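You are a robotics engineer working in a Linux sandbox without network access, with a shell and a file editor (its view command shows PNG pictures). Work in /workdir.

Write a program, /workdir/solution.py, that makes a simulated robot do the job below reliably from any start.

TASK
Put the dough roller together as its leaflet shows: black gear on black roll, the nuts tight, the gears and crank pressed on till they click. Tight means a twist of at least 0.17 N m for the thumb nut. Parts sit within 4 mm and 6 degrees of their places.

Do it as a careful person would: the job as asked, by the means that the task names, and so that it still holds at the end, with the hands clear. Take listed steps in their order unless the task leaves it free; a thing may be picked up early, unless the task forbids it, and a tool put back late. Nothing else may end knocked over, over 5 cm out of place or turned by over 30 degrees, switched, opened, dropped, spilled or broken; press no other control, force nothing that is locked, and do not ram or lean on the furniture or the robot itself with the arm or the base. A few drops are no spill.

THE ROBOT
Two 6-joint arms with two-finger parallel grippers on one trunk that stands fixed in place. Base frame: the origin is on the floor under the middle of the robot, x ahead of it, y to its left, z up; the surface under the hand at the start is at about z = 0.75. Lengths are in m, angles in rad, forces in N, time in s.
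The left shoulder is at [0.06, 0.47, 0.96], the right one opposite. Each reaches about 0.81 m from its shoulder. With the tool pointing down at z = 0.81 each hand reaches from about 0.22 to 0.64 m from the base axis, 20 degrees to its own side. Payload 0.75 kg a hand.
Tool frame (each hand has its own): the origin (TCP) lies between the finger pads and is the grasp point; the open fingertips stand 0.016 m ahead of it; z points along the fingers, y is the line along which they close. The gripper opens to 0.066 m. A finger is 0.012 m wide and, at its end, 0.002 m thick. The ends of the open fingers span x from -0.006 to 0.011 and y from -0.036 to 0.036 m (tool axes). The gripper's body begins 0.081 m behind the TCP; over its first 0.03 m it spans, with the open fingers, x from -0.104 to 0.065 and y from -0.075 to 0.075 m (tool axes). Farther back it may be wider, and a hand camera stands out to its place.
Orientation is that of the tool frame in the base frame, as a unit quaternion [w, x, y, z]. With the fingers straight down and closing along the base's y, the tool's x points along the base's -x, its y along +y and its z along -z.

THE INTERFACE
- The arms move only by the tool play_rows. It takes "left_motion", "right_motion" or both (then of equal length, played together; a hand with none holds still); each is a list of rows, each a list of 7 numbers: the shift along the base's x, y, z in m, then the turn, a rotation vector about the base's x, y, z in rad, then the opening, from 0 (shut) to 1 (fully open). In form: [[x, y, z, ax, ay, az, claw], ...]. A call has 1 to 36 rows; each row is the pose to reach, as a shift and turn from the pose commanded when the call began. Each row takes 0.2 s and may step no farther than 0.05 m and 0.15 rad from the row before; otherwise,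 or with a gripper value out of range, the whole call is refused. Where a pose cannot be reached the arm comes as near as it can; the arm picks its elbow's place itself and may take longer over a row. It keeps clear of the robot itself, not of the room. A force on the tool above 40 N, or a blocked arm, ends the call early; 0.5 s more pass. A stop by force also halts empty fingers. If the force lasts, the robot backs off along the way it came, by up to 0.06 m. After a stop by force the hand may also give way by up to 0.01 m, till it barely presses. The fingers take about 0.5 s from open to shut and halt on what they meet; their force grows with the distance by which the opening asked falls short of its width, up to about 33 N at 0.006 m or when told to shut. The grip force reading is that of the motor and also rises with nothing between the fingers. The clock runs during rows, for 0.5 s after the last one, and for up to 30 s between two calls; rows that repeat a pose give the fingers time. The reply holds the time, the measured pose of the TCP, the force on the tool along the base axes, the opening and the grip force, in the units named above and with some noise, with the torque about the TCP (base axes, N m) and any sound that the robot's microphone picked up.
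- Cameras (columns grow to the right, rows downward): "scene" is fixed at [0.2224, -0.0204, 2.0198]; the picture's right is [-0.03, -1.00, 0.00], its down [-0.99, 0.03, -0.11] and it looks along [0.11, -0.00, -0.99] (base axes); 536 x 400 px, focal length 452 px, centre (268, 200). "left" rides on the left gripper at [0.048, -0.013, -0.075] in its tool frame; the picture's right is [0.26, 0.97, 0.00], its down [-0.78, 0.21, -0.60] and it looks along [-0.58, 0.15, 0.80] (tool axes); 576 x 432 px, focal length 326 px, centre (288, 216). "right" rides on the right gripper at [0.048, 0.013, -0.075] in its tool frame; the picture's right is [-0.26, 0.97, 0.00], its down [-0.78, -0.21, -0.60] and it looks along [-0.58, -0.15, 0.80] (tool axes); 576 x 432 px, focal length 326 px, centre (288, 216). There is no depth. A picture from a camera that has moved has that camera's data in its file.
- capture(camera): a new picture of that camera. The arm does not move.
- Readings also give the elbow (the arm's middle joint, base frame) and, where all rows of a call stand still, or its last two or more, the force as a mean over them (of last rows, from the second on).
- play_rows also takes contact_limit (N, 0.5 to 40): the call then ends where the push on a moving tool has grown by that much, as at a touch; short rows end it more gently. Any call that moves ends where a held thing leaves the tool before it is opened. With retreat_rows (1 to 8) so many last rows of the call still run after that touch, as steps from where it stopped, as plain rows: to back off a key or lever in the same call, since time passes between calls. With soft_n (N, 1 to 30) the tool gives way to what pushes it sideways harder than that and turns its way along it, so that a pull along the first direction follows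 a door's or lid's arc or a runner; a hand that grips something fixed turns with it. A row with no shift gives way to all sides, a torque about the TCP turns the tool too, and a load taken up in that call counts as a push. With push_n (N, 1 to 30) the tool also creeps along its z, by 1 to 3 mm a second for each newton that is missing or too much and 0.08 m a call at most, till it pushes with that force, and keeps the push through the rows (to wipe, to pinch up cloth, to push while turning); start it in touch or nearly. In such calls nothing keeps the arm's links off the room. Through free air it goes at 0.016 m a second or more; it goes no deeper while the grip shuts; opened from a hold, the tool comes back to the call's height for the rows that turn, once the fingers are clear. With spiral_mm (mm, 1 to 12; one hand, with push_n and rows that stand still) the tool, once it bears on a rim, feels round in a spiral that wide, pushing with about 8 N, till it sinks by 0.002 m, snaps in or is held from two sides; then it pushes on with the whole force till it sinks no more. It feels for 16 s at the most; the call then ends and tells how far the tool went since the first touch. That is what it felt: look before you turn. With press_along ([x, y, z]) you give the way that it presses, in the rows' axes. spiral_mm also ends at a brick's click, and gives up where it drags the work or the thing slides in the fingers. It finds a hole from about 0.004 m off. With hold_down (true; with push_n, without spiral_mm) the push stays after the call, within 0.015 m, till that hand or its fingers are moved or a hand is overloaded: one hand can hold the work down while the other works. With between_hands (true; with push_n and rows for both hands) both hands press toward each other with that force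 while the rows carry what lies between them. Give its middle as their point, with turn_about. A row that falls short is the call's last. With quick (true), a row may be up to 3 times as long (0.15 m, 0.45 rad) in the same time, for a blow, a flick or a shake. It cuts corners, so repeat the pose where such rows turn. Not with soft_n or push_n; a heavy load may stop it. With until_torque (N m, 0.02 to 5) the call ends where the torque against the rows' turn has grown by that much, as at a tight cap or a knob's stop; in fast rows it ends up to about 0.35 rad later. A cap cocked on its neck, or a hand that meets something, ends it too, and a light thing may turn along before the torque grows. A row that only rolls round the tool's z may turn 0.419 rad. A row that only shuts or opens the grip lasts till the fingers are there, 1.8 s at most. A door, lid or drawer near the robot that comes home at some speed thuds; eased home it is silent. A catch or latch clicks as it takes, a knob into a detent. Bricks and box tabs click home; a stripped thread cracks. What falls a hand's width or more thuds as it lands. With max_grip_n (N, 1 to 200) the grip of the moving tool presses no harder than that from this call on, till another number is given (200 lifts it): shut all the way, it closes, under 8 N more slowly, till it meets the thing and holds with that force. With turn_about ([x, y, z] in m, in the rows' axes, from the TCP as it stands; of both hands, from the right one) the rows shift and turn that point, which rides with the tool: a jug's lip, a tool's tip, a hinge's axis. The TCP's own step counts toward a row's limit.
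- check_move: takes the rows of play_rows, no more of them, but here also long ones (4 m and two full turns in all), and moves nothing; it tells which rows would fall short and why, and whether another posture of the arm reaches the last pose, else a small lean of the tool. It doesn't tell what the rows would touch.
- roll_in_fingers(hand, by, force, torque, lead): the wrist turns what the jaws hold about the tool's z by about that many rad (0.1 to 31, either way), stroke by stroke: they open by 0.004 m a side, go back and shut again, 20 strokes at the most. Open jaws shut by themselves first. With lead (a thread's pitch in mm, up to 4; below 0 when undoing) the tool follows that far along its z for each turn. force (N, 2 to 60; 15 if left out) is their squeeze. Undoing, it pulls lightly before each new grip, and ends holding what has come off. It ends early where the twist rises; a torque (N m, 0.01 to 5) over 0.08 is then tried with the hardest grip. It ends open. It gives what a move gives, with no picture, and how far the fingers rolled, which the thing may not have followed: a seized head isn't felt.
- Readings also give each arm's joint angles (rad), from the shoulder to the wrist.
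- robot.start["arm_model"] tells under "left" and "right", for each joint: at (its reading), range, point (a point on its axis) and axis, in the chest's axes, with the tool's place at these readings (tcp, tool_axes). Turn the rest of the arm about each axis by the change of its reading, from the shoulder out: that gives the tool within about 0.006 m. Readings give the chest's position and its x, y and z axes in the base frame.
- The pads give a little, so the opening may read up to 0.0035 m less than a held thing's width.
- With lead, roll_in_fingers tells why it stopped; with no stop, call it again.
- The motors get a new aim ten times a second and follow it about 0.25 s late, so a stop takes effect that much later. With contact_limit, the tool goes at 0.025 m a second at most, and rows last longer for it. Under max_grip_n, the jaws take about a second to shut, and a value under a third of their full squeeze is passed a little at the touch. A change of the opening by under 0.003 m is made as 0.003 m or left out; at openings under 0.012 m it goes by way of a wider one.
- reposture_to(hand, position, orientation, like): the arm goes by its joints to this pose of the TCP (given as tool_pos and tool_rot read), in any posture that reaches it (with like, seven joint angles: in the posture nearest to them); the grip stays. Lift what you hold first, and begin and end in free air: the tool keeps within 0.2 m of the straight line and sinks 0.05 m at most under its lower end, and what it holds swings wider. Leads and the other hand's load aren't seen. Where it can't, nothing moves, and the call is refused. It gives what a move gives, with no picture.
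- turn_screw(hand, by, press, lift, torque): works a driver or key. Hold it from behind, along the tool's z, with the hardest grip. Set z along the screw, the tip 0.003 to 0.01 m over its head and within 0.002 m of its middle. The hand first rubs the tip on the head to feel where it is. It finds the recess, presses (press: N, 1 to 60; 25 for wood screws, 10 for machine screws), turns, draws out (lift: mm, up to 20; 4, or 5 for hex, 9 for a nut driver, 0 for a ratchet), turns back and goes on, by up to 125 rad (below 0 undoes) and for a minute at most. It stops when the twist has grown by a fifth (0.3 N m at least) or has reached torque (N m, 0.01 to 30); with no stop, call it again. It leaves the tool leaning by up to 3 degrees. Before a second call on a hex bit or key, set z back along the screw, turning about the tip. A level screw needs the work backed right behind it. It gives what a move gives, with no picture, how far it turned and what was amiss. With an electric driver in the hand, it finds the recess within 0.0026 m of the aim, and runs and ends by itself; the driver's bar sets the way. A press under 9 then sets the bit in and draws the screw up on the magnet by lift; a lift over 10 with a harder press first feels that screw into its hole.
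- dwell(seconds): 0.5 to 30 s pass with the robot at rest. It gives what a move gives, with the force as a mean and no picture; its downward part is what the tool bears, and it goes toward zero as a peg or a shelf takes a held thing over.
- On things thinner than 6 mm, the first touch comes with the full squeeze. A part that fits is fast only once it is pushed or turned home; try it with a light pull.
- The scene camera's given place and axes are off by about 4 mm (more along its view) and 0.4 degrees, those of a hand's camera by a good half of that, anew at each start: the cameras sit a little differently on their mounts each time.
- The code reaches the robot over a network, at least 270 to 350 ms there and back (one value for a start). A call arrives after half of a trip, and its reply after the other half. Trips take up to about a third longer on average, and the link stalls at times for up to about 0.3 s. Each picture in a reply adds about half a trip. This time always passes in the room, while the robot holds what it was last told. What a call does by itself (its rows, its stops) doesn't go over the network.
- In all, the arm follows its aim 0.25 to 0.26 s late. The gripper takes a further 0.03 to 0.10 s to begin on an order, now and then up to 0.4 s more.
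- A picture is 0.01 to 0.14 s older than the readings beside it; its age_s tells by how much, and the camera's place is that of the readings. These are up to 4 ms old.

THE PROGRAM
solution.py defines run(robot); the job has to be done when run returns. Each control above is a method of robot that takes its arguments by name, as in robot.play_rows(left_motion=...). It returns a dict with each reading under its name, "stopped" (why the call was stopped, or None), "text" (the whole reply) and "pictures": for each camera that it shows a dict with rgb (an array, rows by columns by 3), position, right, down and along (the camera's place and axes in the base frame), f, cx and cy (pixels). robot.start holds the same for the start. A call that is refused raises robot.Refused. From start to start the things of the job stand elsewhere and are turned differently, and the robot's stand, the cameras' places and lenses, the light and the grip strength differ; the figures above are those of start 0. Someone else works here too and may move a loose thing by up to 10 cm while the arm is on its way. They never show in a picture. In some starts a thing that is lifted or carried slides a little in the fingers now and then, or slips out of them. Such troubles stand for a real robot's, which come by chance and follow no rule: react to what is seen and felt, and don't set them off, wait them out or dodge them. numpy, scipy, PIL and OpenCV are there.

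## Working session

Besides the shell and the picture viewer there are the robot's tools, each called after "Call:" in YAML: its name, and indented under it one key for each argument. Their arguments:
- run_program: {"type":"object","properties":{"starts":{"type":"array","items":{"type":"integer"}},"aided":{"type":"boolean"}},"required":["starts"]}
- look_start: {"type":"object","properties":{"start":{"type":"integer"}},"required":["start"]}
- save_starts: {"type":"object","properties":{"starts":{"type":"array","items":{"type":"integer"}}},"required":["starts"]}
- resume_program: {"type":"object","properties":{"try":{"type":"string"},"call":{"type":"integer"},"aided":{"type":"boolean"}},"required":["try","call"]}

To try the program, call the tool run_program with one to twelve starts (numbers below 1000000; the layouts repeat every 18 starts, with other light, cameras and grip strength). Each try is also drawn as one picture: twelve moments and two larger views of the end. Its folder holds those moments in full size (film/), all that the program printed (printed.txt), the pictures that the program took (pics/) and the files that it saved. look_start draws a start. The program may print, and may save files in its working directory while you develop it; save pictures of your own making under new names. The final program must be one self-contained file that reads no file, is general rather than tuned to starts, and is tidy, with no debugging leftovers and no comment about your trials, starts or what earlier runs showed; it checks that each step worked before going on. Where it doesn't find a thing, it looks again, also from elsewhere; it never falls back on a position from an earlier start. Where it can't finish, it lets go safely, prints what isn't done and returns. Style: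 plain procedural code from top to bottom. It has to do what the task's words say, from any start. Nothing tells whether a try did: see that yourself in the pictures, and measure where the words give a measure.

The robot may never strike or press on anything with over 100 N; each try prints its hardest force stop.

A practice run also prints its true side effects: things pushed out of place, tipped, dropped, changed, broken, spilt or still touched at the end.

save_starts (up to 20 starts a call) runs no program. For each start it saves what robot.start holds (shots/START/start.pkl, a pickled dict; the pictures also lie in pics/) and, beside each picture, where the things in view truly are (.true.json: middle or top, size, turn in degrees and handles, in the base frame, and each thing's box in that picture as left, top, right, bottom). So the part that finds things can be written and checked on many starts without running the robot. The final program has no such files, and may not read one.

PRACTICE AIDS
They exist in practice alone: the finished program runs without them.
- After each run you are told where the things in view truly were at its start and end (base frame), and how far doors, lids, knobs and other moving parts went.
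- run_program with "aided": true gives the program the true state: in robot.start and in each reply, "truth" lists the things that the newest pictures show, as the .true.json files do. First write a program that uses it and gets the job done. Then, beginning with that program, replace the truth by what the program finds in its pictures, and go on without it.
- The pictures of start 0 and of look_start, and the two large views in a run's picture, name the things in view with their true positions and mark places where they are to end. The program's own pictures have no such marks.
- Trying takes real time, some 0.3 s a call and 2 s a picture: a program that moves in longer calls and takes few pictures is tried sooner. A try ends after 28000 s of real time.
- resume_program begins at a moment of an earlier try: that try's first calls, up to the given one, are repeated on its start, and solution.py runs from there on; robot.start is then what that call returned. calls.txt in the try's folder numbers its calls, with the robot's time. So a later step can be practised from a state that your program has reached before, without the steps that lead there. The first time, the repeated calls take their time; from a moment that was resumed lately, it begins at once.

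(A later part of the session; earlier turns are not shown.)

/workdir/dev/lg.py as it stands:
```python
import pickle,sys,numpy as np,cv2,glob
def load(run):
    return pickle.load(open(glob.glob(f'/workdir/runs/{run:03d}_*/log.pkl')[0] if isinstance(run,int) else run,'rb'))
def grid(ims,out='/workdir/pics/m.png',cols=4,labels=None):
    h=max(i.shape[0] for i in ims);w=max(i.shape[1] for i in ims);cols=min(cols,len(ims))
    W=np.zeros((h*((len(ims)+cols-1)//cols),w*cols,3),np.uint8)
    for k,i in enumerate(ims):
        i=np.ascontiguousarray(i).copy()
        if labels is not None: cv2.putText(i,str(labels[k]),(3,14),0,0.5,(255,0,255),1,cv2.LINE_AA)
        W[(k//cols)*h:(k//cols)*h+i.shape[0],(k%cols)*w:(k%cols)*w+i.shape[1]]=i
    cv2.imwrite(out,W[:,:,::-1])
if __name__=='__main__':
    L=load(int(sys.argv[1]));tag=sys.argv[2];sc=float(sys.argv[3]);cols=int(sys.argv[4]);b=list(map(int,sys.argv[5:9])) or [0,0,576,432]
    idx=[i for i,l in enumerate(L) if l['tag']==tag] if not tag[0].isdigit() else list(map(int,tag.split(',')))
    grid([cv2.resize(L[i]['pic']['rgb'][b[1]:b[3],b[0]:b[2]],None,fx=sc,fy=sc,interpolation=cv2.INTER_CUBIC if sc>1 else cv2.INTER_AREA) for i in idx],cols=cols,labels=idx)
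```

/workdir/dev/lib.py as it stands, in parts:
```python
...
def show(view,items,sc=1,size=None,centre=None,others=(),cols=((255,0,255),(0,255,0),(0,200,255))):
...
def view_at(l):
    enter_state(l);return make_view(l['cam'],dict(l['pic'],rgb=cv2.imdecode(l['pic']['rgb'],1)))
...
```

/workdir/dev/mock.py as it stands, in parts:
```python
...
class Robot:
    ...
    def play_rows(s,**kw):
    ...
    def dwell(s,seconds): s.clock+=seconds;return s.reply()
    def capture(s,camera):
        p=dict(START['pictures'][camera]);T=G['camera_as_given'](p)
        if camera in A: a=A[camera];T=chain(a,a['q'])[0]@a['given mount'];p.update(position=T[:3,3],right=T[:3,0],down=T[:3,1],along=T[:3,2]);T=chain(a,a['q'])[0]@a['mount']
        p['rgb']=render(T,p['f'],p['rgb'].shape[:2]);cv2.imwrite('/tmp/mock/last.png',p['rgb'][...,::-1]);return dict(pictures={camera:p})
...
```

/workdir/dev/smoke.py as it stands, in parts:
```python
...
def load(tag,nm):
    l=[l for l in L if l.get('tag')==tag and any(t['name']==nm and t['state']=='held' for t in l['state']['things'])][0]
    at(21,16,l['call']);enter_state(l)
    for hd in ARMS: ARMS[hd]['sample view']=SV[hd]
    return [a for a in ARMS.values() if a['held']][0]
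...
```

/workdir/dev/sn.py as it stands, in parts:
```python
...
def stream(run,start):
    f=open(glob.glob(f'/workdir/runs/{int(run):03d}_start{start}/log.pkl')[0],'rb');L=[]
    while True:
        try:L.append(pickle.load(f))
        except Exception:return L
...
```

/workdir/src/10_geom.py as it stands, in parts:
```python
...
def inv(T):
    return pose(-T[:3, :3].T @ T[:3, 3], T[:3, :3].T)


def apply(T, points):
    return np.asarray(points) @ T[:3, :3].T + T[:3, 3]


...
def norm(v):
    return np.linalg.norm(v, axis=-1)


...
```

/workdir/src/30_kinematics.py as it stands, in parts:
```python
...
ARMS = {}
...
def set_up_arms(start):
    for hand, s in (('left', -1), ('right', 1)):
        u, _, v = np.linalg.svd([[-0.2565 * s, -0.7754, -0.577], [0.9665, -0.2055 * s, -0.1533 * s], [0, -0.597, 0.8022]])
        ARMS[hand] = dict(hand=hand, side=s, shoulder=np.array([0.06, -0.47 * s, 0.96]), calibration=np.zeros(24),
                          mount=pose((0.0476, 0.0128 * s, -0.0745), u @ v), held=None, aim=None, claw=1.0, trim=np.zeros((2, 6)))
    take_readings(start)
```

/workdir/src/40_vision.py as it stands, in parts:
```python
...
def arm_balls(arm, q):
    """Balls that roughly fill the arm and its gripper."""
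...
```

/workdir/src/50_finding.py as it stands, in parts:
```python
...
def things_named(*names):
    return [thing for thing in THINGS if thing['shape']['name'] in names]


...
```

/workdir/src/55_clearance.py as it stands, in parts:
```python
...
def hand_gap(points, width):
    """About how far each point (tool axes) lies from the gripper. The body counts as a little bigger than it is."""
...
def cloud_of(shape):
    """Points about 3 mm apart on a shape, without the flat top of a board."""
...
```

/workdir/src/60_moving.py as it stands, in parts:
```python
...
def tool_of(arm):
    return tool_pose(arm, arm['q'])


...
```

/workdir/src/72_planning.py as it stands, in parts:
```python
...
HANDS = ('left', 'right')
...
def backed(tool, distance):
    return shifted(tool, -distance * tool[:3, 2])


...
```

View /workdir/runs/037_start1028/film.png

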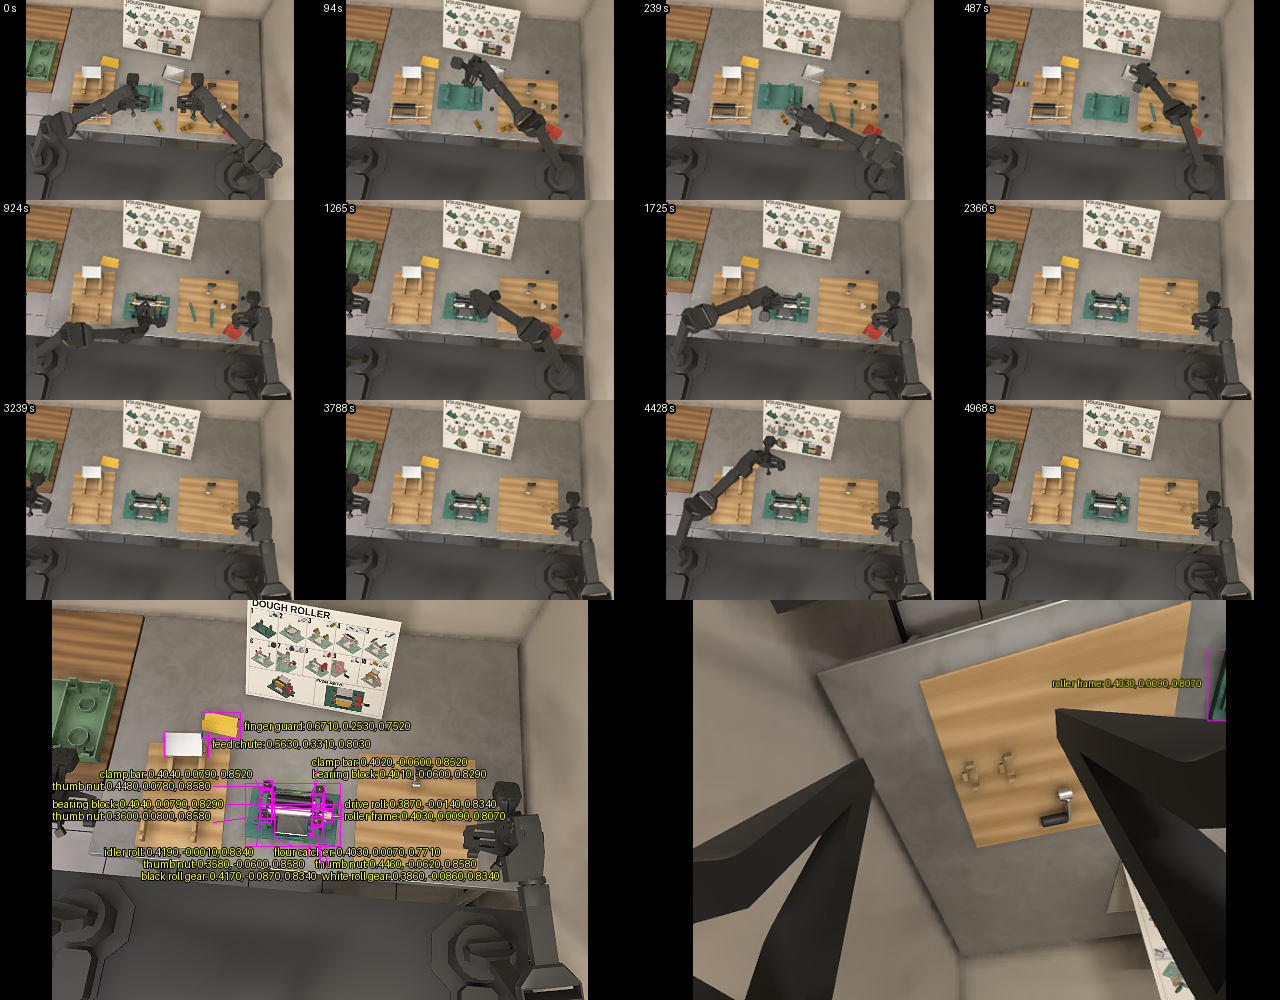

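```bash
cd /workdir && sed -n '462,537p' runs/037_start1028/trace.txt | grep -v "press\|frame \|line_up" | cut -c1-260; grep -n "thud" runs/037_start1028/trace.txt | cut -c1-200;  python3 - <<'E'
import sys; sys.path.insert(0,'/workdir/dev')
from sn import stream
import numpy as np
for l in stream(37,1028):
    if l.get('truth') and 960<l['call']<1070:
        c=[t for t in l['truth'] if 'cover' in t['name']]
        print(l['call'],l['cam'],c and c[0]['centre'],l['where'][-4:],np.round(l['read']['right_tool_pos'],3))
E
```

```text
[997 2082s cpu105 p199]   seat 0.4 0.64 [147 143] [-0.43 -0.24  0.79  0.5   0.11 -0.  ] truth (array([ 0.1, -0.8, -0.5]), 0, None)
[997 2082s cpu105 p199] STEP nut done
[1002 2097s cpu106 p201] inspect black gear 0.63 at [ 446. -477.  773.] up [ 0.   -0.06  1.  ] err [ 2. -2. -2.] tilt 90
[1002 2097s cpu106 p201] PLAN black gear 0.7 right [20.3  0.   0. ] [ 0.19  0.26 -0.95] [-0.48  0.27 -0.84] [87.  15.5]
[1004 2104s cpu106 p202]   sight 0.64 186 [ 0.01  1.62 -2.01]
[1006 2106s cpu106 p203]   sight 0.62 199 [-0.3   1.29 -1.63]
[1010 2114s cpu106 p203]   at grasp [-0.75  0.81 -0.12] 
[1011 2115s cpu106 p203]   grip 19.0 of 20.7
[1013 2118s cpu106 p204]   held 0.27 0.6 [128] 17 [-0.69 -0.04 -1.33 -0.   -0.08 -0.  ] [-5.1  -0.05 -0.7  -0.15 -0.15 -0.54] 19.0
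[1013 2118s cpu106 p204]   SLID 4.6
[1015 2123s cpu106 p205]   held 0.6 0.6 [138] 1 [-0.1   0.04  0.11 -0.03 -0.01 -0.11] [-0.19  0.63 -0.04 -0.45 -0.55 -1.67] 19.0
[1022 2143s cpu107 p208]   held 0.57 0.58 [138] 1 [-0.07  0.02  0.1  -0.03 -0.02 -0.11] [-0.16  0.74 -0.29 -0.52 -0.91 -1.92] 19.0
[1022 2143s cpu108 p208]   second look 0.63 0.62 [105 112] [0.71 0.69] [ 0.57 -1.11  0.75  0.01  1.89  0.89] [ 0.52 -1.09  0.81  0.01  1.87  0.76] at [ 415. -137.  835.] up [-0.03  0.5  -0.87]
[1023 2143s cpu108 p209]   held 0.54 0.56 [138] 1 [-0.14  0.    0.19 -0.03  0.   -0.12] [-0.21  0.64  0.   -0.47 -0.52 -1.75] 19.0
[1026 2148s cpu108 p210]   held 0.57 0.61 [138] 1 [-0.05  0.06 -0.05 -0.04 -0.14 -0.16] [-0.16  0.68 -0.24 -0.48 -0.82 -1.78] 19.0
[1029 2152s cpu108 p211]   held 0.62 0.6 [139] 1 [-0.01  0.02  0.02 -0.01  0.01 -0.06] [-0.03  0.18  0.03 -0.13 -0.02 -0.49] 19.0
[1034 2162s cpu108 p211]   feel (21.9 -0.4 1.1) (19.4 0.1 0.5) (16.4 -0.2 1.8) (12.3 -0.0 1.0)
[1035 2162s cpu109 p212]   held 0.61 0.61 [139] 1 [ 0.08  0.07 -0.02 -0.02  0.07 -0.09] [ 0.19  0.32 -0.02 -0.16  0.41 -0.72] 19.0
[1035 2162s cpu109 p212]   entry black gear 0 12.4 seen (12.3 0.2 1.1) of 16.5
[1044 2180s cpu109 p212] play_rows None heard: snap
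[1047 2185s cpu109 p212] STEP black gear done
[1051 2194s cpu110 p214] inspect white gear 0.63 at [ 448. -416.  775.] up [0.04 0.07 1.  ] err [-0. -2. -0.] tilt 87
[1051 2194s cpu110 p214] PLAN white gear 0.6 right [20.3  0.   0. ] [ 0.06  0.5  -0.86] [ 0.76  0.48 -0.43] [ 87.  -15.5]
[1054 2205s cpu110 p215]   sight 0.53 199 [ 0.98  3.15 -1.4 ]
[1056 2207s cpu110 p216]   sight 0.52 209 [ 1.41  3.25 -1.76]
[1062 2218s cpu110 p216]   at grasp [-0.11  0.14  1.06] 
[1063 2220s cpu110 p216]   grip 18.5 of 20.7
[1064 2223s cpu110 p216] play_rows None heard: thud
[1065 2223s cpu110 p217]   held 0.38 0.47 [134] 17 [-2.83 -0.15  0.3  -0.   -0.02 -0.01] [-4.21 -0.65  0.09  0.46 -3.95  0.8 ] 18.5
[1069 2230s cpu111 p218]   held 0.45 0.45 [133] 11 [-0.2  -0.04  0.3   0.03  0.01  0.05] [-0.13 -0.09  0.22  0.08  0.04  0.17] 18.5
[1073 2236s cpu111 p219]   held 0.47 0.46 [133] 11 [-0.2  -0.04  0.3   0.03  0.02  0.06] [-0.44 -0.09  0.78  0.05  0.18  0.1 ] 18.5
[1078 2245s cpu111 p219]   feel (50.2 -0.3 -0.6) (47.2 -0.6 -1.5) (43.7 0.4 -1.6) (40.5 0.2 -0.5)
[1079 2245s cpu112 p220]   held 0.48 0.47 [133] 11 [-0.23 -0.06  0.37  0.03  0.01  0.07] [-0.17 -0.42  0.57  0.45  0.57  0.93] 18.5
[1079 2245s cpu112 p220]   entry white gear 0 40.5 seen (40.6 0.0 -0.4) of 44.50000000000001
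[1092 2273s cpu112 p220] play_rows None heard: snap
[1095 2278s cpu112 p220] STEP white gear done
[1101 2290s cpu113 p222] inspect cover 0.2 at [ 251. -442.  800.] up [ 0.36  0.93 -0.07] err [ -38. -350.  784.] tilt 90
510:[1064 2223s cpu110 p216] play_rows None heard: thud
995 left [0.293, -0.457, 0.814] ['mount', 'review', 'check_seat', 'look'] [ 0.238 -0.434  1.1  ]
997 left [0.293, -0.457, 0.814] ['check_seat', 'close_views', 'visit', 'look'] [ 0.238 -0.434  1.1  ]
1000 right [0.293, -0.457, 0.814] ['inspect', 'close_views', 'visit', 'look'] [ 0.43  -0.474  0.847]
1002 right [0.293, -0.457, 0.814] ['inspect', 'close_views', 'visit', 'look'] [ 0.443 -0.48   0.821]
1004 right [0.293, -0.457, 0.814] ['work_on', 'pick', 'approach', 'look'] [ 0.437 -0.497  0.832]
1006 right [0.293, -0.457, 0.814] ['work_on', 'pick', 'approach', 'look'] [ 0.442 -0.492  0.815]
1013 right [0.293, -0.457, 0.814] ['<lambda>', 'work_on', 'pick', 'look'] [ 0.442 -0.485  0.829]
1015 right [0.293, -0.457, 0.814] ['come_before', 'hover', 'seat_seen', 'look'] [ 0.422 -0.144  0.848]
1018 left [0.293, -0.457, 0.814] ['second_look', 'close_views', 'visit', 'look'] [ 0.421 -0.147  0.845]
1020 left [0.293, -0.457, 0.814] ['second_look', 'close_views', 'visit', 'look'] [ 0.421 -0.147  0.846]
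1022 right [0.293, -0.457, 0.814] ['come_before', 'hover', 'second_look', 'look'] [ 0.421 -0.147  0.846]
1023 right [0.293, -0.457, 0.814] ['come_before', 'hover', 'seat_seen', 'look'] [ 0.421 -0.147  0.846]
1026 right [0.293, -0.457, 0.814] ['enter', 'hover', 'seat_seen', 'look'] [ 0.422 -0.142  0.845]
1029 right [0.293, -0.457, 0.814] ['enter', 'hover', 'seat_seen', 'look'] [ 0.422 -0.127  0.845]
1035 right [0.293, -0.457, 0.814] ['start_in', 'enter', 'seat_seen', 'look'] [ 0.423 -0.114  0.846]
1049 right [0.293, -0.457, 0.814] ['inspect', 'close_views', 'visit', 'look'] [ 0.468 -0.408  0.816]
1051 right [0.293, -0.457, 0.814] ['inspect', 'close_views', 'visit', 'look'] [ 0.475 -0.401  0.81 ]
1054 right [0.293, -0.457, 0.814] ['work_on', 'pick', 'approach', 'look'] [ 0.445 -0.449  0.829]
1056 right [0.293, -0.457, 0.814] ['work_on', 'pick', 'approach', 'look'] [ 0.45  -0.438  0.811]
1065 right [0.289, -0.092, 0.016] ['<lambda>', 'work_on', 'pick', 'look'] [ 0.449 -0.424  0.832]
1069 right [0.289, -0.092, 0.016] ['enter', 'hover', 'seat_seen', 'look'] [ 0.379 -0.176  0.838]
```

```bash
cd /workdir && cat src/55_clearance.py; sed -n '/^def arm_balls/,/^def /p' src/40_vision.py
```

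```text
# ---------------------------------------------------------------- keeping clear of things

TIP = 0.0166
OPEN = 0.066
# A finger's section at some places along the tool's z: z, x from, x to, y from, y to (y counted from half the opening).
FINGER = np.array([(-81, -21, 21, 3, 24), (-58.1, -21, 21, 3, 24), (-58, -32, 28, 6, 30), (-45, -32, 28, 6, 30),
                   (-30, -20.9, 16.9, 5.4, 24.3), (16.6, -1.7, 8.1, 0, 1.64)]) * MM
BODY = np.array([[(-42, -75, -110), (25, 75, -81)], [(25, -36, -110), (66, 36, -72)], [(-104, -35, -152), (40, 35, -98)],
                 [(-34, -34, -215), (34, 34, -110)]]) * MM


def hand_points(width):
    """Points on the fingers (the first 48) and on the gripper's body, in tool axes."""
    fingers = [(x, s * (y + width / 2), row[0]) for row in FINGER[::-1] for s in (1, -1) for x in row[1:3] for y in row[3:]]
    shares = np.indices((3, 3, 2)).reshape(3, -1).T / (2, 2, 1)
    return np.vstack([fingers] + [low + shares * (high - low) for low, high in BODY])


def hand_gap(points, width):
    """About how far each point (tool axes) lies from the gripper. The body counts as a little bigger than it is."""
    x, y, z = points[..., 0], np.abs(points[..., 1]) - width / 2, points[..., 2]
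    x0, x1, y0, y1 = (np.interp(z, FINGER[:, 0], FINGER[:, k]) for k in range(1, 5))
    gap = np.maximum.reduce([0.93 * (x0 - x), 0.97 * (x - x1), y0 - y, 0.9 * (y - y1), z - TIP, FINGER[0, 0] - z])
    for low, high in BODY:
        gap = np.minimum(gap, np.maximum(low - points, points - high).max(-1) - 0.003)
    return gap


def room_gap(points):
    """How far points lie from the table, the boards, the wall, the leaflet and the robot's own platform and mast."""
    x, y, z = points[..., 0], points[..., 1], points[..., 2]
    gap = np.minimum.reduce([z - floor_under(points), y - TABLE['right'] - 0.002, np.maximum(x - 0.182, z - 0.845), np.maximum(x + 0.06, np.abs(y) - 0.15)])
    for thing in things_named('leaflet'):
        gap = np.minimum(gap, depth_outside(thing['shape'], apply(inv(thing['T']), points).reshape(-1, 3)).reshape(gap.shape) - 0.012)
    return gap


def cloud_of(shape):
    """Points about 3 mm apart on a shape, without the flat top of a board."""
    if 'cloud' not in shape:
        points = np.vstack([shape['edge'], shape['skin']])
        points = points[points[:, 2] > {'rack board': 8.1 * MM, 'gear board': 8.1 * MM, 'frame': 11.6 * MM}.get(shape['name'], -1)]
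        shape['cloud'] = points[np.unique(np.floor(points / 0.003), axis=0, return_index=True)[1]]
    return shape['cloud']


def obstacles(*ignored):
    """Points on all things that stand or lie on the table."""
    return np.vstack([np.zeros((1, 3))] + [apply(thing['T'], cloud_of(thing['shape'])) for thing in THINGS if thing['state'] != 'held'
                                           and thing['shape']['name'] != 'leaflet' and all(thing is not other for other in ignored)])


def other_arm(arm):
    return ARMS['left' if arm['hand'] == 'right' else 'right']


def nearby(cloud, points, margin):
    return cloud[np.all((cloud > points.min(0) - margin) & (cloud < points.max(0) + margin), 1)]


def hand_room(tools, width, cloud, enough=0.03):
    """The least gap between the gripper and the things round it, at each tool pose. The fingertips may come closest."""
    placed = hand_points(width) @ np.swapaxes(tools[:, :3, :3], 1, 2) + tools[:, None, :3, 3]
    gaps = (room_gap(placed) + np.r_[[0.003] * 8, [0] * 40, [-0.004] * 72]).min(1)
    for k in range(len(tools) if len(cloud) else 0):
        gaps[k] = min(gaps[k], hand_gap(apply(inv(tools[k]), nearby(cloud, placed[k], enough)), width).min(initial=enough))
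    return gaps


def arm_room(arm, qs, alone=False):
    """The least gap between the arm's links and the room or the robot itself, at each posture."""
    balls, radii = arm_balls(arm, qs + joint_error(arm, qs))
    gaps = (room_gap(balls[:, 3:14]) - radii[3:14]).min(1)
    own = np.maximum(norm(balls[:, 13:, :2] - arm['shoulder'][:2]) - 0.11, balls[:, 13:, 2] - 1.02) - radii[13:]
    gaps = np.minimum(gaps, own.min(1))
    if not alone:
        other = other_arm(arm)
        theirs = arm_balls(other, other['q'] + joint_error(other, other['q']))[0]
        gaps = np.minimum(gaps, (norm(balls[:, :, None] - theirs) - radii - radii[:, None]).min((1, 2)))
    return gaps


def clearance(arm, qs, width, cloud):
    """The least gap at each posture between the arm, with what it holds, and all else. A load has to stay over the table."""
    qs, load = np.reshape(qs, (-1, 6)), other_arm(arm)['held']
    tools = tool_pose(arm, qs)
    if load:
        cloud = np.vstack([cloud, apply(load['T'], cloud_of(load['shape']))])
    gaps = np.minimum(hand_room(tools, width, cloud), arm_room(arm, qs))
    if arm['held']:
        shape = arm['held']['shape']
        for k, T in enumerate(tools @ arm['held']['in hand']):
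            corners = apply(T, shape['corners'])
            gaps[k] = min(gaps[k], room_gap(corners).min(), apply(T, shape['middle'])[0] - TABLE['near'] + 0.01,
                          depth_outside(shape, apply(inv(T), nearby(cloud, corners, 0.03)[::3])).min(initial=0.03))
    return gaps


def joint_line(a, b, step=0.06):
    return a + np.linspace(0, 1, int(np.abs((b - a) * (1, 1, 1, 0.6, 0.6, 0.4)).max() / step) + 2)[:, None] * (b - a)


def route(arm, goal, width):
    """Corners of a way through free air, by joints, from where the arm is to the goal; None if there is none."""
    cloud, start = obstacles(), arm['q']
    ends = clearance(arm, [start, goal], width, cloud) - 0.002

    def is_free(a, b):
        qs = joint_line(a, b)
        needed = np.minimum(0.022, np.min(ends + 0.04 * norm((qs[:, None] - [start, goal])[..., :5]), 1))
        return all(np.all(clearance(arm, qs[k::4], width, cloud) > needed[k::4]) for k in (2, 0, 1, 3) if k < len(qs))
    if is_free(start, goal):
        return [goal]
    raised = np.array([0, -1, 0.3, 0, 0.3, 0])
    for amount in (0.15, 0.3, 0.5):
        for corners in ([(start + goal) / 2 + amount * raised], [start + amount * raised, goal + amount * raised]):
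            corners = list(np.clip(corners, LOW + 0.15, HIGH - 0.08)) + [goal]
            if all(is_free(a, b) for a, b in zip([start] + corners, corners)):
                return corners
    trees = [[start]], [[goal]]
    for attempt in range(150):
        mine, theirs = trees[attempt % 2], trees[1 - attempt % 2]
        branch = mine[RNG.integers(len(mine))]
        corner = np.clip(branch[-1] + RNG.uniform(0, 0.4) * raised + RNG.normal(0, RNG.uniform(0.05, 0.5), 6), LOW + 0.15, HIGH - 0.08)
        if is_free(branch[-1], corner):
            mine.append(branch + [corner])
            for other in sorted(theirs, key=lambda b: norm(b[-1] - corner))[:2]:
                if is_free(corner, other[-1]):
                    way = mine[-1] + other[::-1]
                    return (way[::-1] if attempt % 2 else way)[1:]
    return None
def arm_balls(arm, q):
    """Balls that roughly fill the arm and its gripper."""
    T, P, _ = chain(arm, q)
    shares = np.linspace(0, 1, 7)[:, None]
    links = [P[..., None, a, :] * (1 - shares) + P[..., None, b, :] * shares for a, b in ((1, 2), (2, 4))]
    hand = np.array([(0, 0, -0.15, 1), (0, 0.045, -0.09, 1), (0, -0.045, -0.09, 1), (0.04, 0, -0.09, 1), (-0.065, 0, -0.125, 1),
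                     (0, 0.03, -0.04, 1), (0, -0.03, -0.04, 1), (0, 0, -0.01, 1)])
    return np.concatenate(links + [hand @ np.swapaxes(T[..., :3, :], -1, -2)], -2), np.r_[[0.055] * 7, [0.045] * 12, [0.04] * 3]


def colour_share(view, samples, colour):
```

```bash
cd /workdir && cat > dev/k1.py <<'E'
import sys; sys.path.insert(0,'/workdir/dev')
exec(open('/workdir/dev/lib.py').read())
set_up_arms(pickle.load(open('/workdir/shots/0/start.pkl','rb')))
ims=[];lab=[]
for l in stream(37,1028):
    if l.get('where') and l['cam'] in HANDS and l['call'] in (1049,1051,1054,1056,1065):
        view=view_at(l);arm=ARMS['right'];cov=things_named('cover')[0];tool=tool_of(arm)
        P=apply(cov['T'],cloud_of(cov['shape']))
        for d in (0,0.012,0.024):
            t=backed(tool,-d);loc=apply(inv(t),P);g=hand_gap(loc,0.029)
            print(l['call'],d,tool[:3,3],tool[:3,0],tool[:3,2],round(g.min()*1000,1),loc[g.argmin()]*1000,P[g.argmin()])
        b,r=arm_balls(arm,arm['q']);print('   balls',((norm(b[:,None]-P).min(1)-r)*1000)[7:15].round(),arm['q'])
        ims.append(show(view,[(cov['shape'],cov['T'])]));lab.append(str(l['call']))
grid(ims,cols=3,labels=lab)
E
python3 dev/k1.py; sed -n '1050,1066p' runs/037_start1028/calls.txt | cut -c1-200
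```

```text
1049 0 [ 0.47 -0.41  0.82] [-0.83 -0.18  0.52] [-0.52 -0.06 -0.85] 93.1 [104.09   6.96 108.08] [ 0.32 -0.43  0.78]
1049 0.012 [ 0.47 -0.41  0.82] [-0.83 -0.18  0.52] [-0.52 -0.06 -0.85] 88.2 [ 98.83   6.53 104.77] [ 0.32 -0.43  0.77]
1049 0.024 [ 0.47 -0.41  0.82] [-0.83 -0.18  0.52] [-0.52 -0.06 -0.85] 84.2 [94.88  6.21 99.28] [ 0.32 -0.43  0.76]
   balls [215. 197. 188. 191. 197. 213. 238. 196.] [ 0.12  0.79  1.29  0.05  1.62 -0.02]
1051 0 [ 0.48 -0.4   0.81] [-0.51  0.83  0.22] [-0.67 -0.23 -0.7 ] 81.3 [  58.34 -106.43   96.91] [ 0.32 -0.43  0.83]
1051 0.012 [ 0.48 -0.4   0.81] [-0.51  0.83  0.22] [-0.67 -0.23 -0.7 ] 76.6 [  56.72 -101.29   90.3 ] [ 0.32 -0.43  0.82]
1051 0.024 [ 0.48 -0.4   0.81] [-0.51  0.83  0.22] [-0.67 -0.23 -0.7 ] 70.5 [ 54.56 -94.43  85.48] [ 0.32 -0.43  0.81]
   balls [160. 157. 163. 176. 199. 230. 265. 222.] [ 0.19  1.01  0.96 -0.06  1.96  1.18]
1054 0 [ 0.44 -0.45  0.83] [ 0.05 -0.86 -0.5 ] [ 0.05  0.5  -0.86] 47.1 [-20.98 124.23 -30.89] [ 0.32 -0.45  0.85]
1054 0.012 [ 0.44 -0.45  0.83] [ 0.05 -0.86 -0.5 ] [ 0.05  0.5  -0.86] 40.9 [-30.2  118.8  -37.05] [ 0.32 -0.44  0.85]
1054 0.024 [ 0.44 -0.45  0.83] [ 0.05 -0.86 -0.5 ] [ 0.05  0.5  -0.86] 37.1 [-36.02 115.09 -43.89] [ 0.32 -0.43  0.85]
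   balls [306. 268. 232. 200. 176. 161. 157. 125.] [-0.22  0.4   1.98  0.71  0.95 -2.22]
1056 0 [ 0.45 -0.44  0.81] [ 0.05 -0.87 -0.5 ] [ 0.06  0.5  -0.86] 40.6 [-35.17 118.59 -42.41] [ 0.32 -0.43  0.85]
1056 0.012 [ 0.45 -0.44  0.81] [ 0.05 -0.87 -0.5 ] [ 0.06  0.5  -0.86] 40.6 [-35.17 118.59 -54.41] [ 0.32 -0.43  0.85]
1056 0.024 [ 0.45 -0.44  0.81] [ 0.05 -0.87 -0.5 ] [ 0.06  0.5  -0.86] 40.6 [-35.17 118.59 -66.41] [ 0.32 -0.43  0.85]
   balls [296. 257. 219. 187. 162. 147. 144. 115.] [-0.19  0.44  1.98  0.74  0.89 -2.23]
1065 0 [ 0.45 -0.42  0.83] [ 0.05 -0.87 -0.49] [ 0.05  0.5  -0.87] 45.3 [ -7.57 123.33 -33.3 ] [ 0.32 -0.44  0.85]
1065 0.012 [ 0.45 -0.42  0.83] [ 0.05 -0.87 -0.49] [ 0.05  0.5  -0.87] 41.6 [-13.43 119.55 -40.23] [ 0.32 -0.43  0.85]
1065 0.024 [ 0.45 -0.42  0.83] [ 0.05 -0.87 -0.49] [ 0.05  0.5  -0.87] 41.6 [-13.43 119.55 -52.23] [ 0.32 -0.43  0.85]
   balls [306. 267. 231. 199. 174. 158. 154. 123.] [-0.15  0.39  1.97  0.71  0.93 -2.15]
1050 2194.2 s play_rows
1051 2194.6 s capture
1052 2203.5 s play_rows
1053 2204.7 s play_rows
1054 2205.0 s capture
1055 2207.1 s play_rows
1056 2207.4 s capture
1057 2209.2 s play_rows
1058 2210.9 s play_rows
1059 2212.5 s play_rows
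1060 2214.1 s play_rows
1061 2216.6 s play_rows
1062 2218.2 s play_rows
1063 2219.6 s play_rows
1064 2222.7 s play_rows
1065 2223.0 s capture
1066 2225.7 s play_rows
```

View /workdir/pics/m.png

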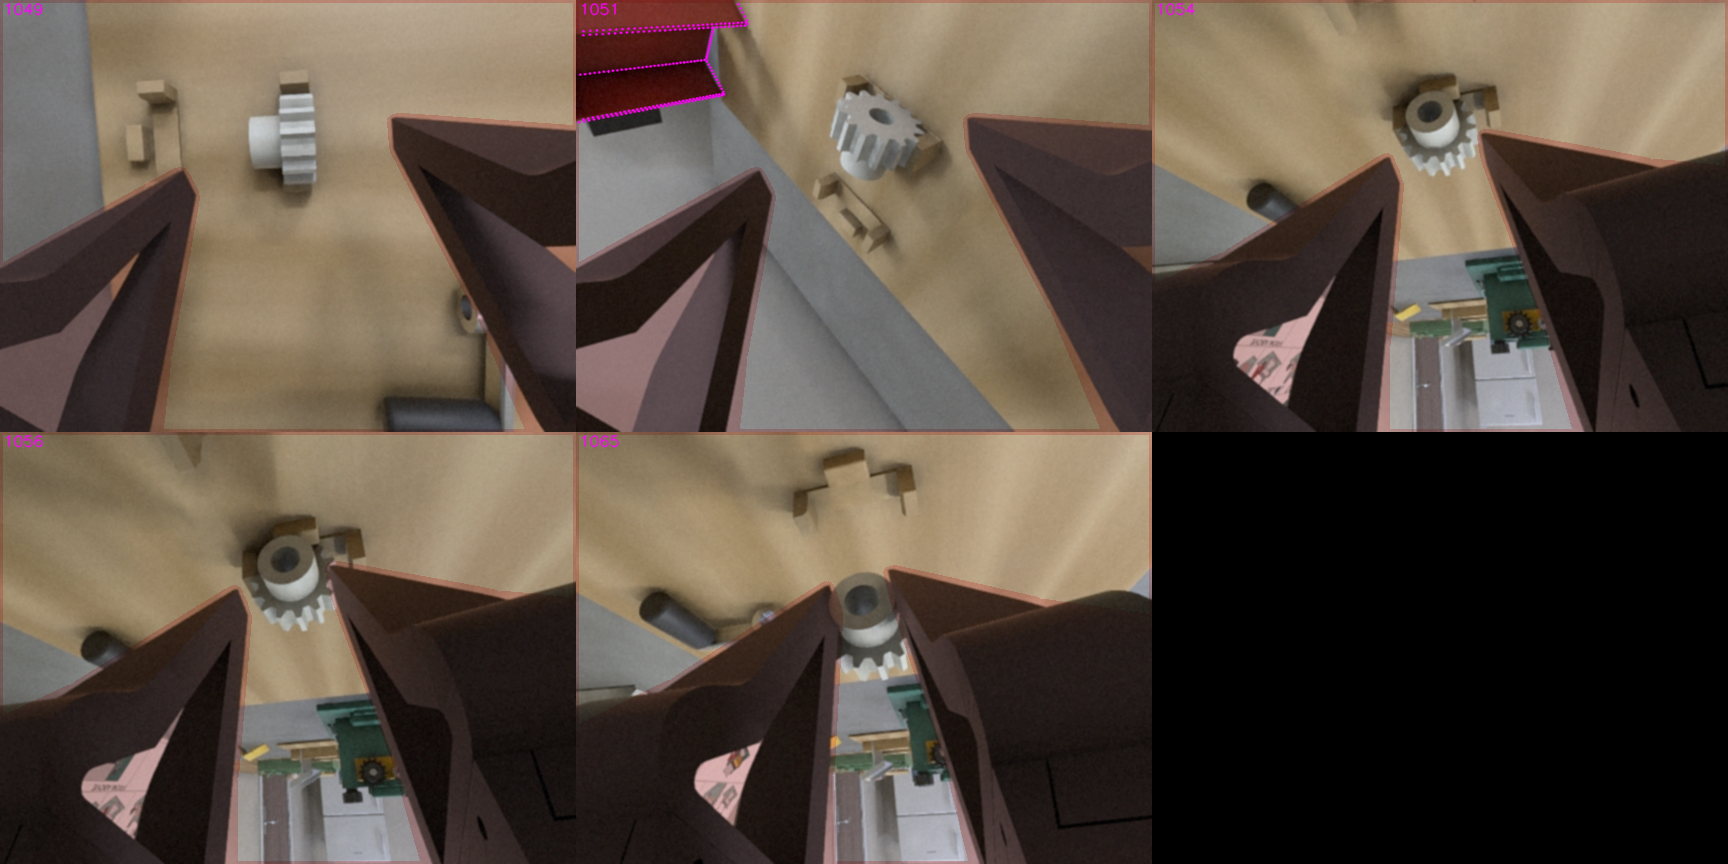

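```bash
cd /workdir && ls runs/037_start1028/ runs/037_start1028/film; python3 - <<'E'
import sys; sys.path.insert(0,'/workdir/dev')
from sn import stream
import numpy as np
for l in stream(37,1028):
    if l.get('truth') and 1040<l['call']<1100:
        print(l['call'],[(t['name'][:14],t['centre'],t.get('box')) for t in l['truth'] if 'cover' in t['name']],len(l['truth']))
print(l.keys())
E
```

```text
runs/037_start1028/:
calls.txt
film
film.png
log.pkl
pics
printed.txt
solution.py
trace.txt

runs/037_start1028/film:
00_0s.png
01_94s.png
02_239s.png
03_487s.png
04_924s.png
05_1265s.png
06_1725s.png
07_2366s.png
08_3239s.png
09_3788s.png
10_4428s.png
11_4968s.png
1049 [('gear cover', [0.293, -0.457, 0.814], None)] 16
1051 [('gear cover', [0.293, -0.457, 0.814], None)] 16
1054 [('gear cover', [0.293, -0.457, 0.814], None)] 16
1056 [('gear cover', [0.293, -0.457, 0.814], None)] 16
1065 [('gear cover', [0.289, -0.092, 0.016], None)] 16
1069 [('gear cover', [0.289, -0.092, 0.016], None)] 16
1073 [('gear cover', [0.289, -0.092, 0.016], None)] 16
1079 [('gear cover', [0.289, -0.092, 0.016], None)] 16
1099 [('gear cover', [0.289, -0.092, 0.016], None)] 16
dict_keys(['cam', 'state'])
```

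```bash
cd /workdir && cp solution.py /tmp/sol37.py && cat > solution.py <<'E'
import numpy as np
def run(robot):
    def tell(tag, r):
        print(tag, r.get('clock'), r.get('right_tool_pos'), [(t['name'], t['centre']) for t in r.get('truth', []) if 'cover' in t['name']], [l for l in r['text'].split('\n') if 'heard' in l])
    tell('start', robot.start)
    tell('scene', robot.capture(camera='scene'))
    for k in range(3):
        tell('dwell', robot.dwell(seconds=0.5))
        tell('scene', robot.capture(camera='scene'))
    for k in range(5):
        tell('lift', robot.play_rows(right_motion=[[0, 0, 0.005, 0, 0, 0, 0], [0, 0, 0.01, 0, 0, 0, 0]]))
        tell('scene', robot.capture(camera='scene'))
E
```

```text
(no output)
```

Call:
resume_program:
  try: "037_start1028"
  call: 1063
  aided: true

```text
start 1028: the program ran to its end; ended at 2234 s after 17 calls; force stops 0; side effects: ro cover on the floor; ro gear is still touched; picture: runs/038_start1028/film.png
truly, at the start (base frame, m): roller frame middle [0.462, 0.05, 0.807], turned -88.0 degrees; flour catcher middle [0.623, -0.127, 0.764], turned -14.0 degrees; finger guard middle [0.671, 0.253, 0.752], turned -99.0 degrees; feed chute middle [0.563, 0.331, 0.803], turned -87.0 degrees; bearing block middle [0.303, -0.22, 0.771], turned -153.0 degrees; clamp bar middle [0.399, -0.25, 0.768], turned -73.0 degrees; bearing block middle [0.304, -0.066, 0.763], turned -55.0 degrees; clamp bar middle [0.373, -0.356, 0.768], turned -90.0 degrees; drive roll middle [0.315, 0.316, 0.779], turned -176.0 degrees; idler roll middle [0.376, 0.334, 0.779], turned -176.0 degrees; gear cover middle [0.293, -0.457, 0.814], turned 155.0 degrees; thumb nut middle [0.466, -0.372, 0.766],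 turned 117.0 degrees; thumb nut middle [0.403, -0.546, 0.758], turned -1.0 degrees; thumb nut middle [0.663, -0.441, 0.758], turned -162.0 degrees; thumb nut middle [0.407, -0.133, 0.758], turned -23.0 degrees; white roll gear middle [0.444, -0.415, 0.775], turned -180.0 degrees
truly, at the end (base frame, m): roller frame middle [0.403, 0.009, 0.807], turned -91.0 degrees; flour catcher middle [0.403, 0.007, 0.771], turned -91.0 degrees; finger guard middle [0.671, 0.253, 0.752], turned -99.0 degrees; feed chute middle [0.563, 0.331, 0.803], turned -87.0 degrees; bearing block middle [0.402, -0.06, 0.829], turned -91.0 degrees; clamp bar middle [0.404, 0.079, 0.852], turned -91.0 degrees; bearing block middle [0.404, 0.079, 0.829], turned 89.0 degrees; clamp bar middle [0.402, -0.06, 0.852], turned 89.0 degrees; drive roll middle [0.387, -0.018, 0.834], turned -1.0 degrees; idler roll middle [0.419, -0.001, 0.834], turned -1.0 degrees; thumb nut middle [0.36, 0.08, 0.858], turned 106.0 degrees; thumb nut middle [0.446, -0.062, 0.858], turned -66.0 degrees; thumb nut middle [0.448, 0.078, 0.858], turned 145.0 degrees; thumb nut middle [0.358, -0.06, 0.858], turned -6.0 degrees; white roll gear middle [0.443, -0.411, 0.815], turned 172.0 degrees; black roll gear middle [0.417, -0.087, 0.834], turned 179.0 degrees
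start 2219.6 [0.4509, -0.4256, 0.7882] [('gear cover', [0.219, -0.441, 0.355])] []
scene None None [('gear cover', [0.415, -0.262, 0.082])] []
dwell 2221.4 [0.4512, -0.4256, 0.7883] [('gear cover', [0.289, -0.092, 0.016])] []
scene None None [('gear cover', [0.289, -0.092, 0.016])] []
dwell 2223.2 [0.4514, -0.4256, 0.7884] [('gear cover', [0.289, -0.092, 0.016])] []
scene None None [('gear cover', [0.289, -0.092, 0.016])] []
dwell 2225.0 [0.4516, -0.4254, 0.7886] [('gear cover', [0.289, -0.092, 0.016])] []
scene None None [('gear cover', [0.289, -0.092, 0.016])] []
lift 2226.7 [0.4496, -0.425, 0.7892] [('gear cover', [0.289, -0.092, 0.016])] []
scene None None [('gear cover', [0.289, -0.092, 0.016])] []
lift 2228.4 [0.4489, -0.4248, 0.799] [('gear cover', [0.289, -0.092, 0.016])] []
scene None None [('gear cover', [0.289, -0.092, 0.016])] []
lift 2230.1 [0.4478, -0.4248, 0.808] [('gear cover', [0.289, -0.092, 0.016])] []
scene None None [('gear cover', [0.289, -0.092, 0.016])] []
lift 2231.8 [0.4473, -0.4246, 0.8183] [('gear cover', [0.289, -0.092, 0.016])] []
scene None None [('gear cover', [0.289, -0.092, 0.016])] []
lift 2233.5 [0.4468, -0.4246, 0.8277] [('gear cover', [0.289, -0.092, 0.016])] []
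scene None None [('gear cover', [0.289, -0.092, 0.016])] []
```

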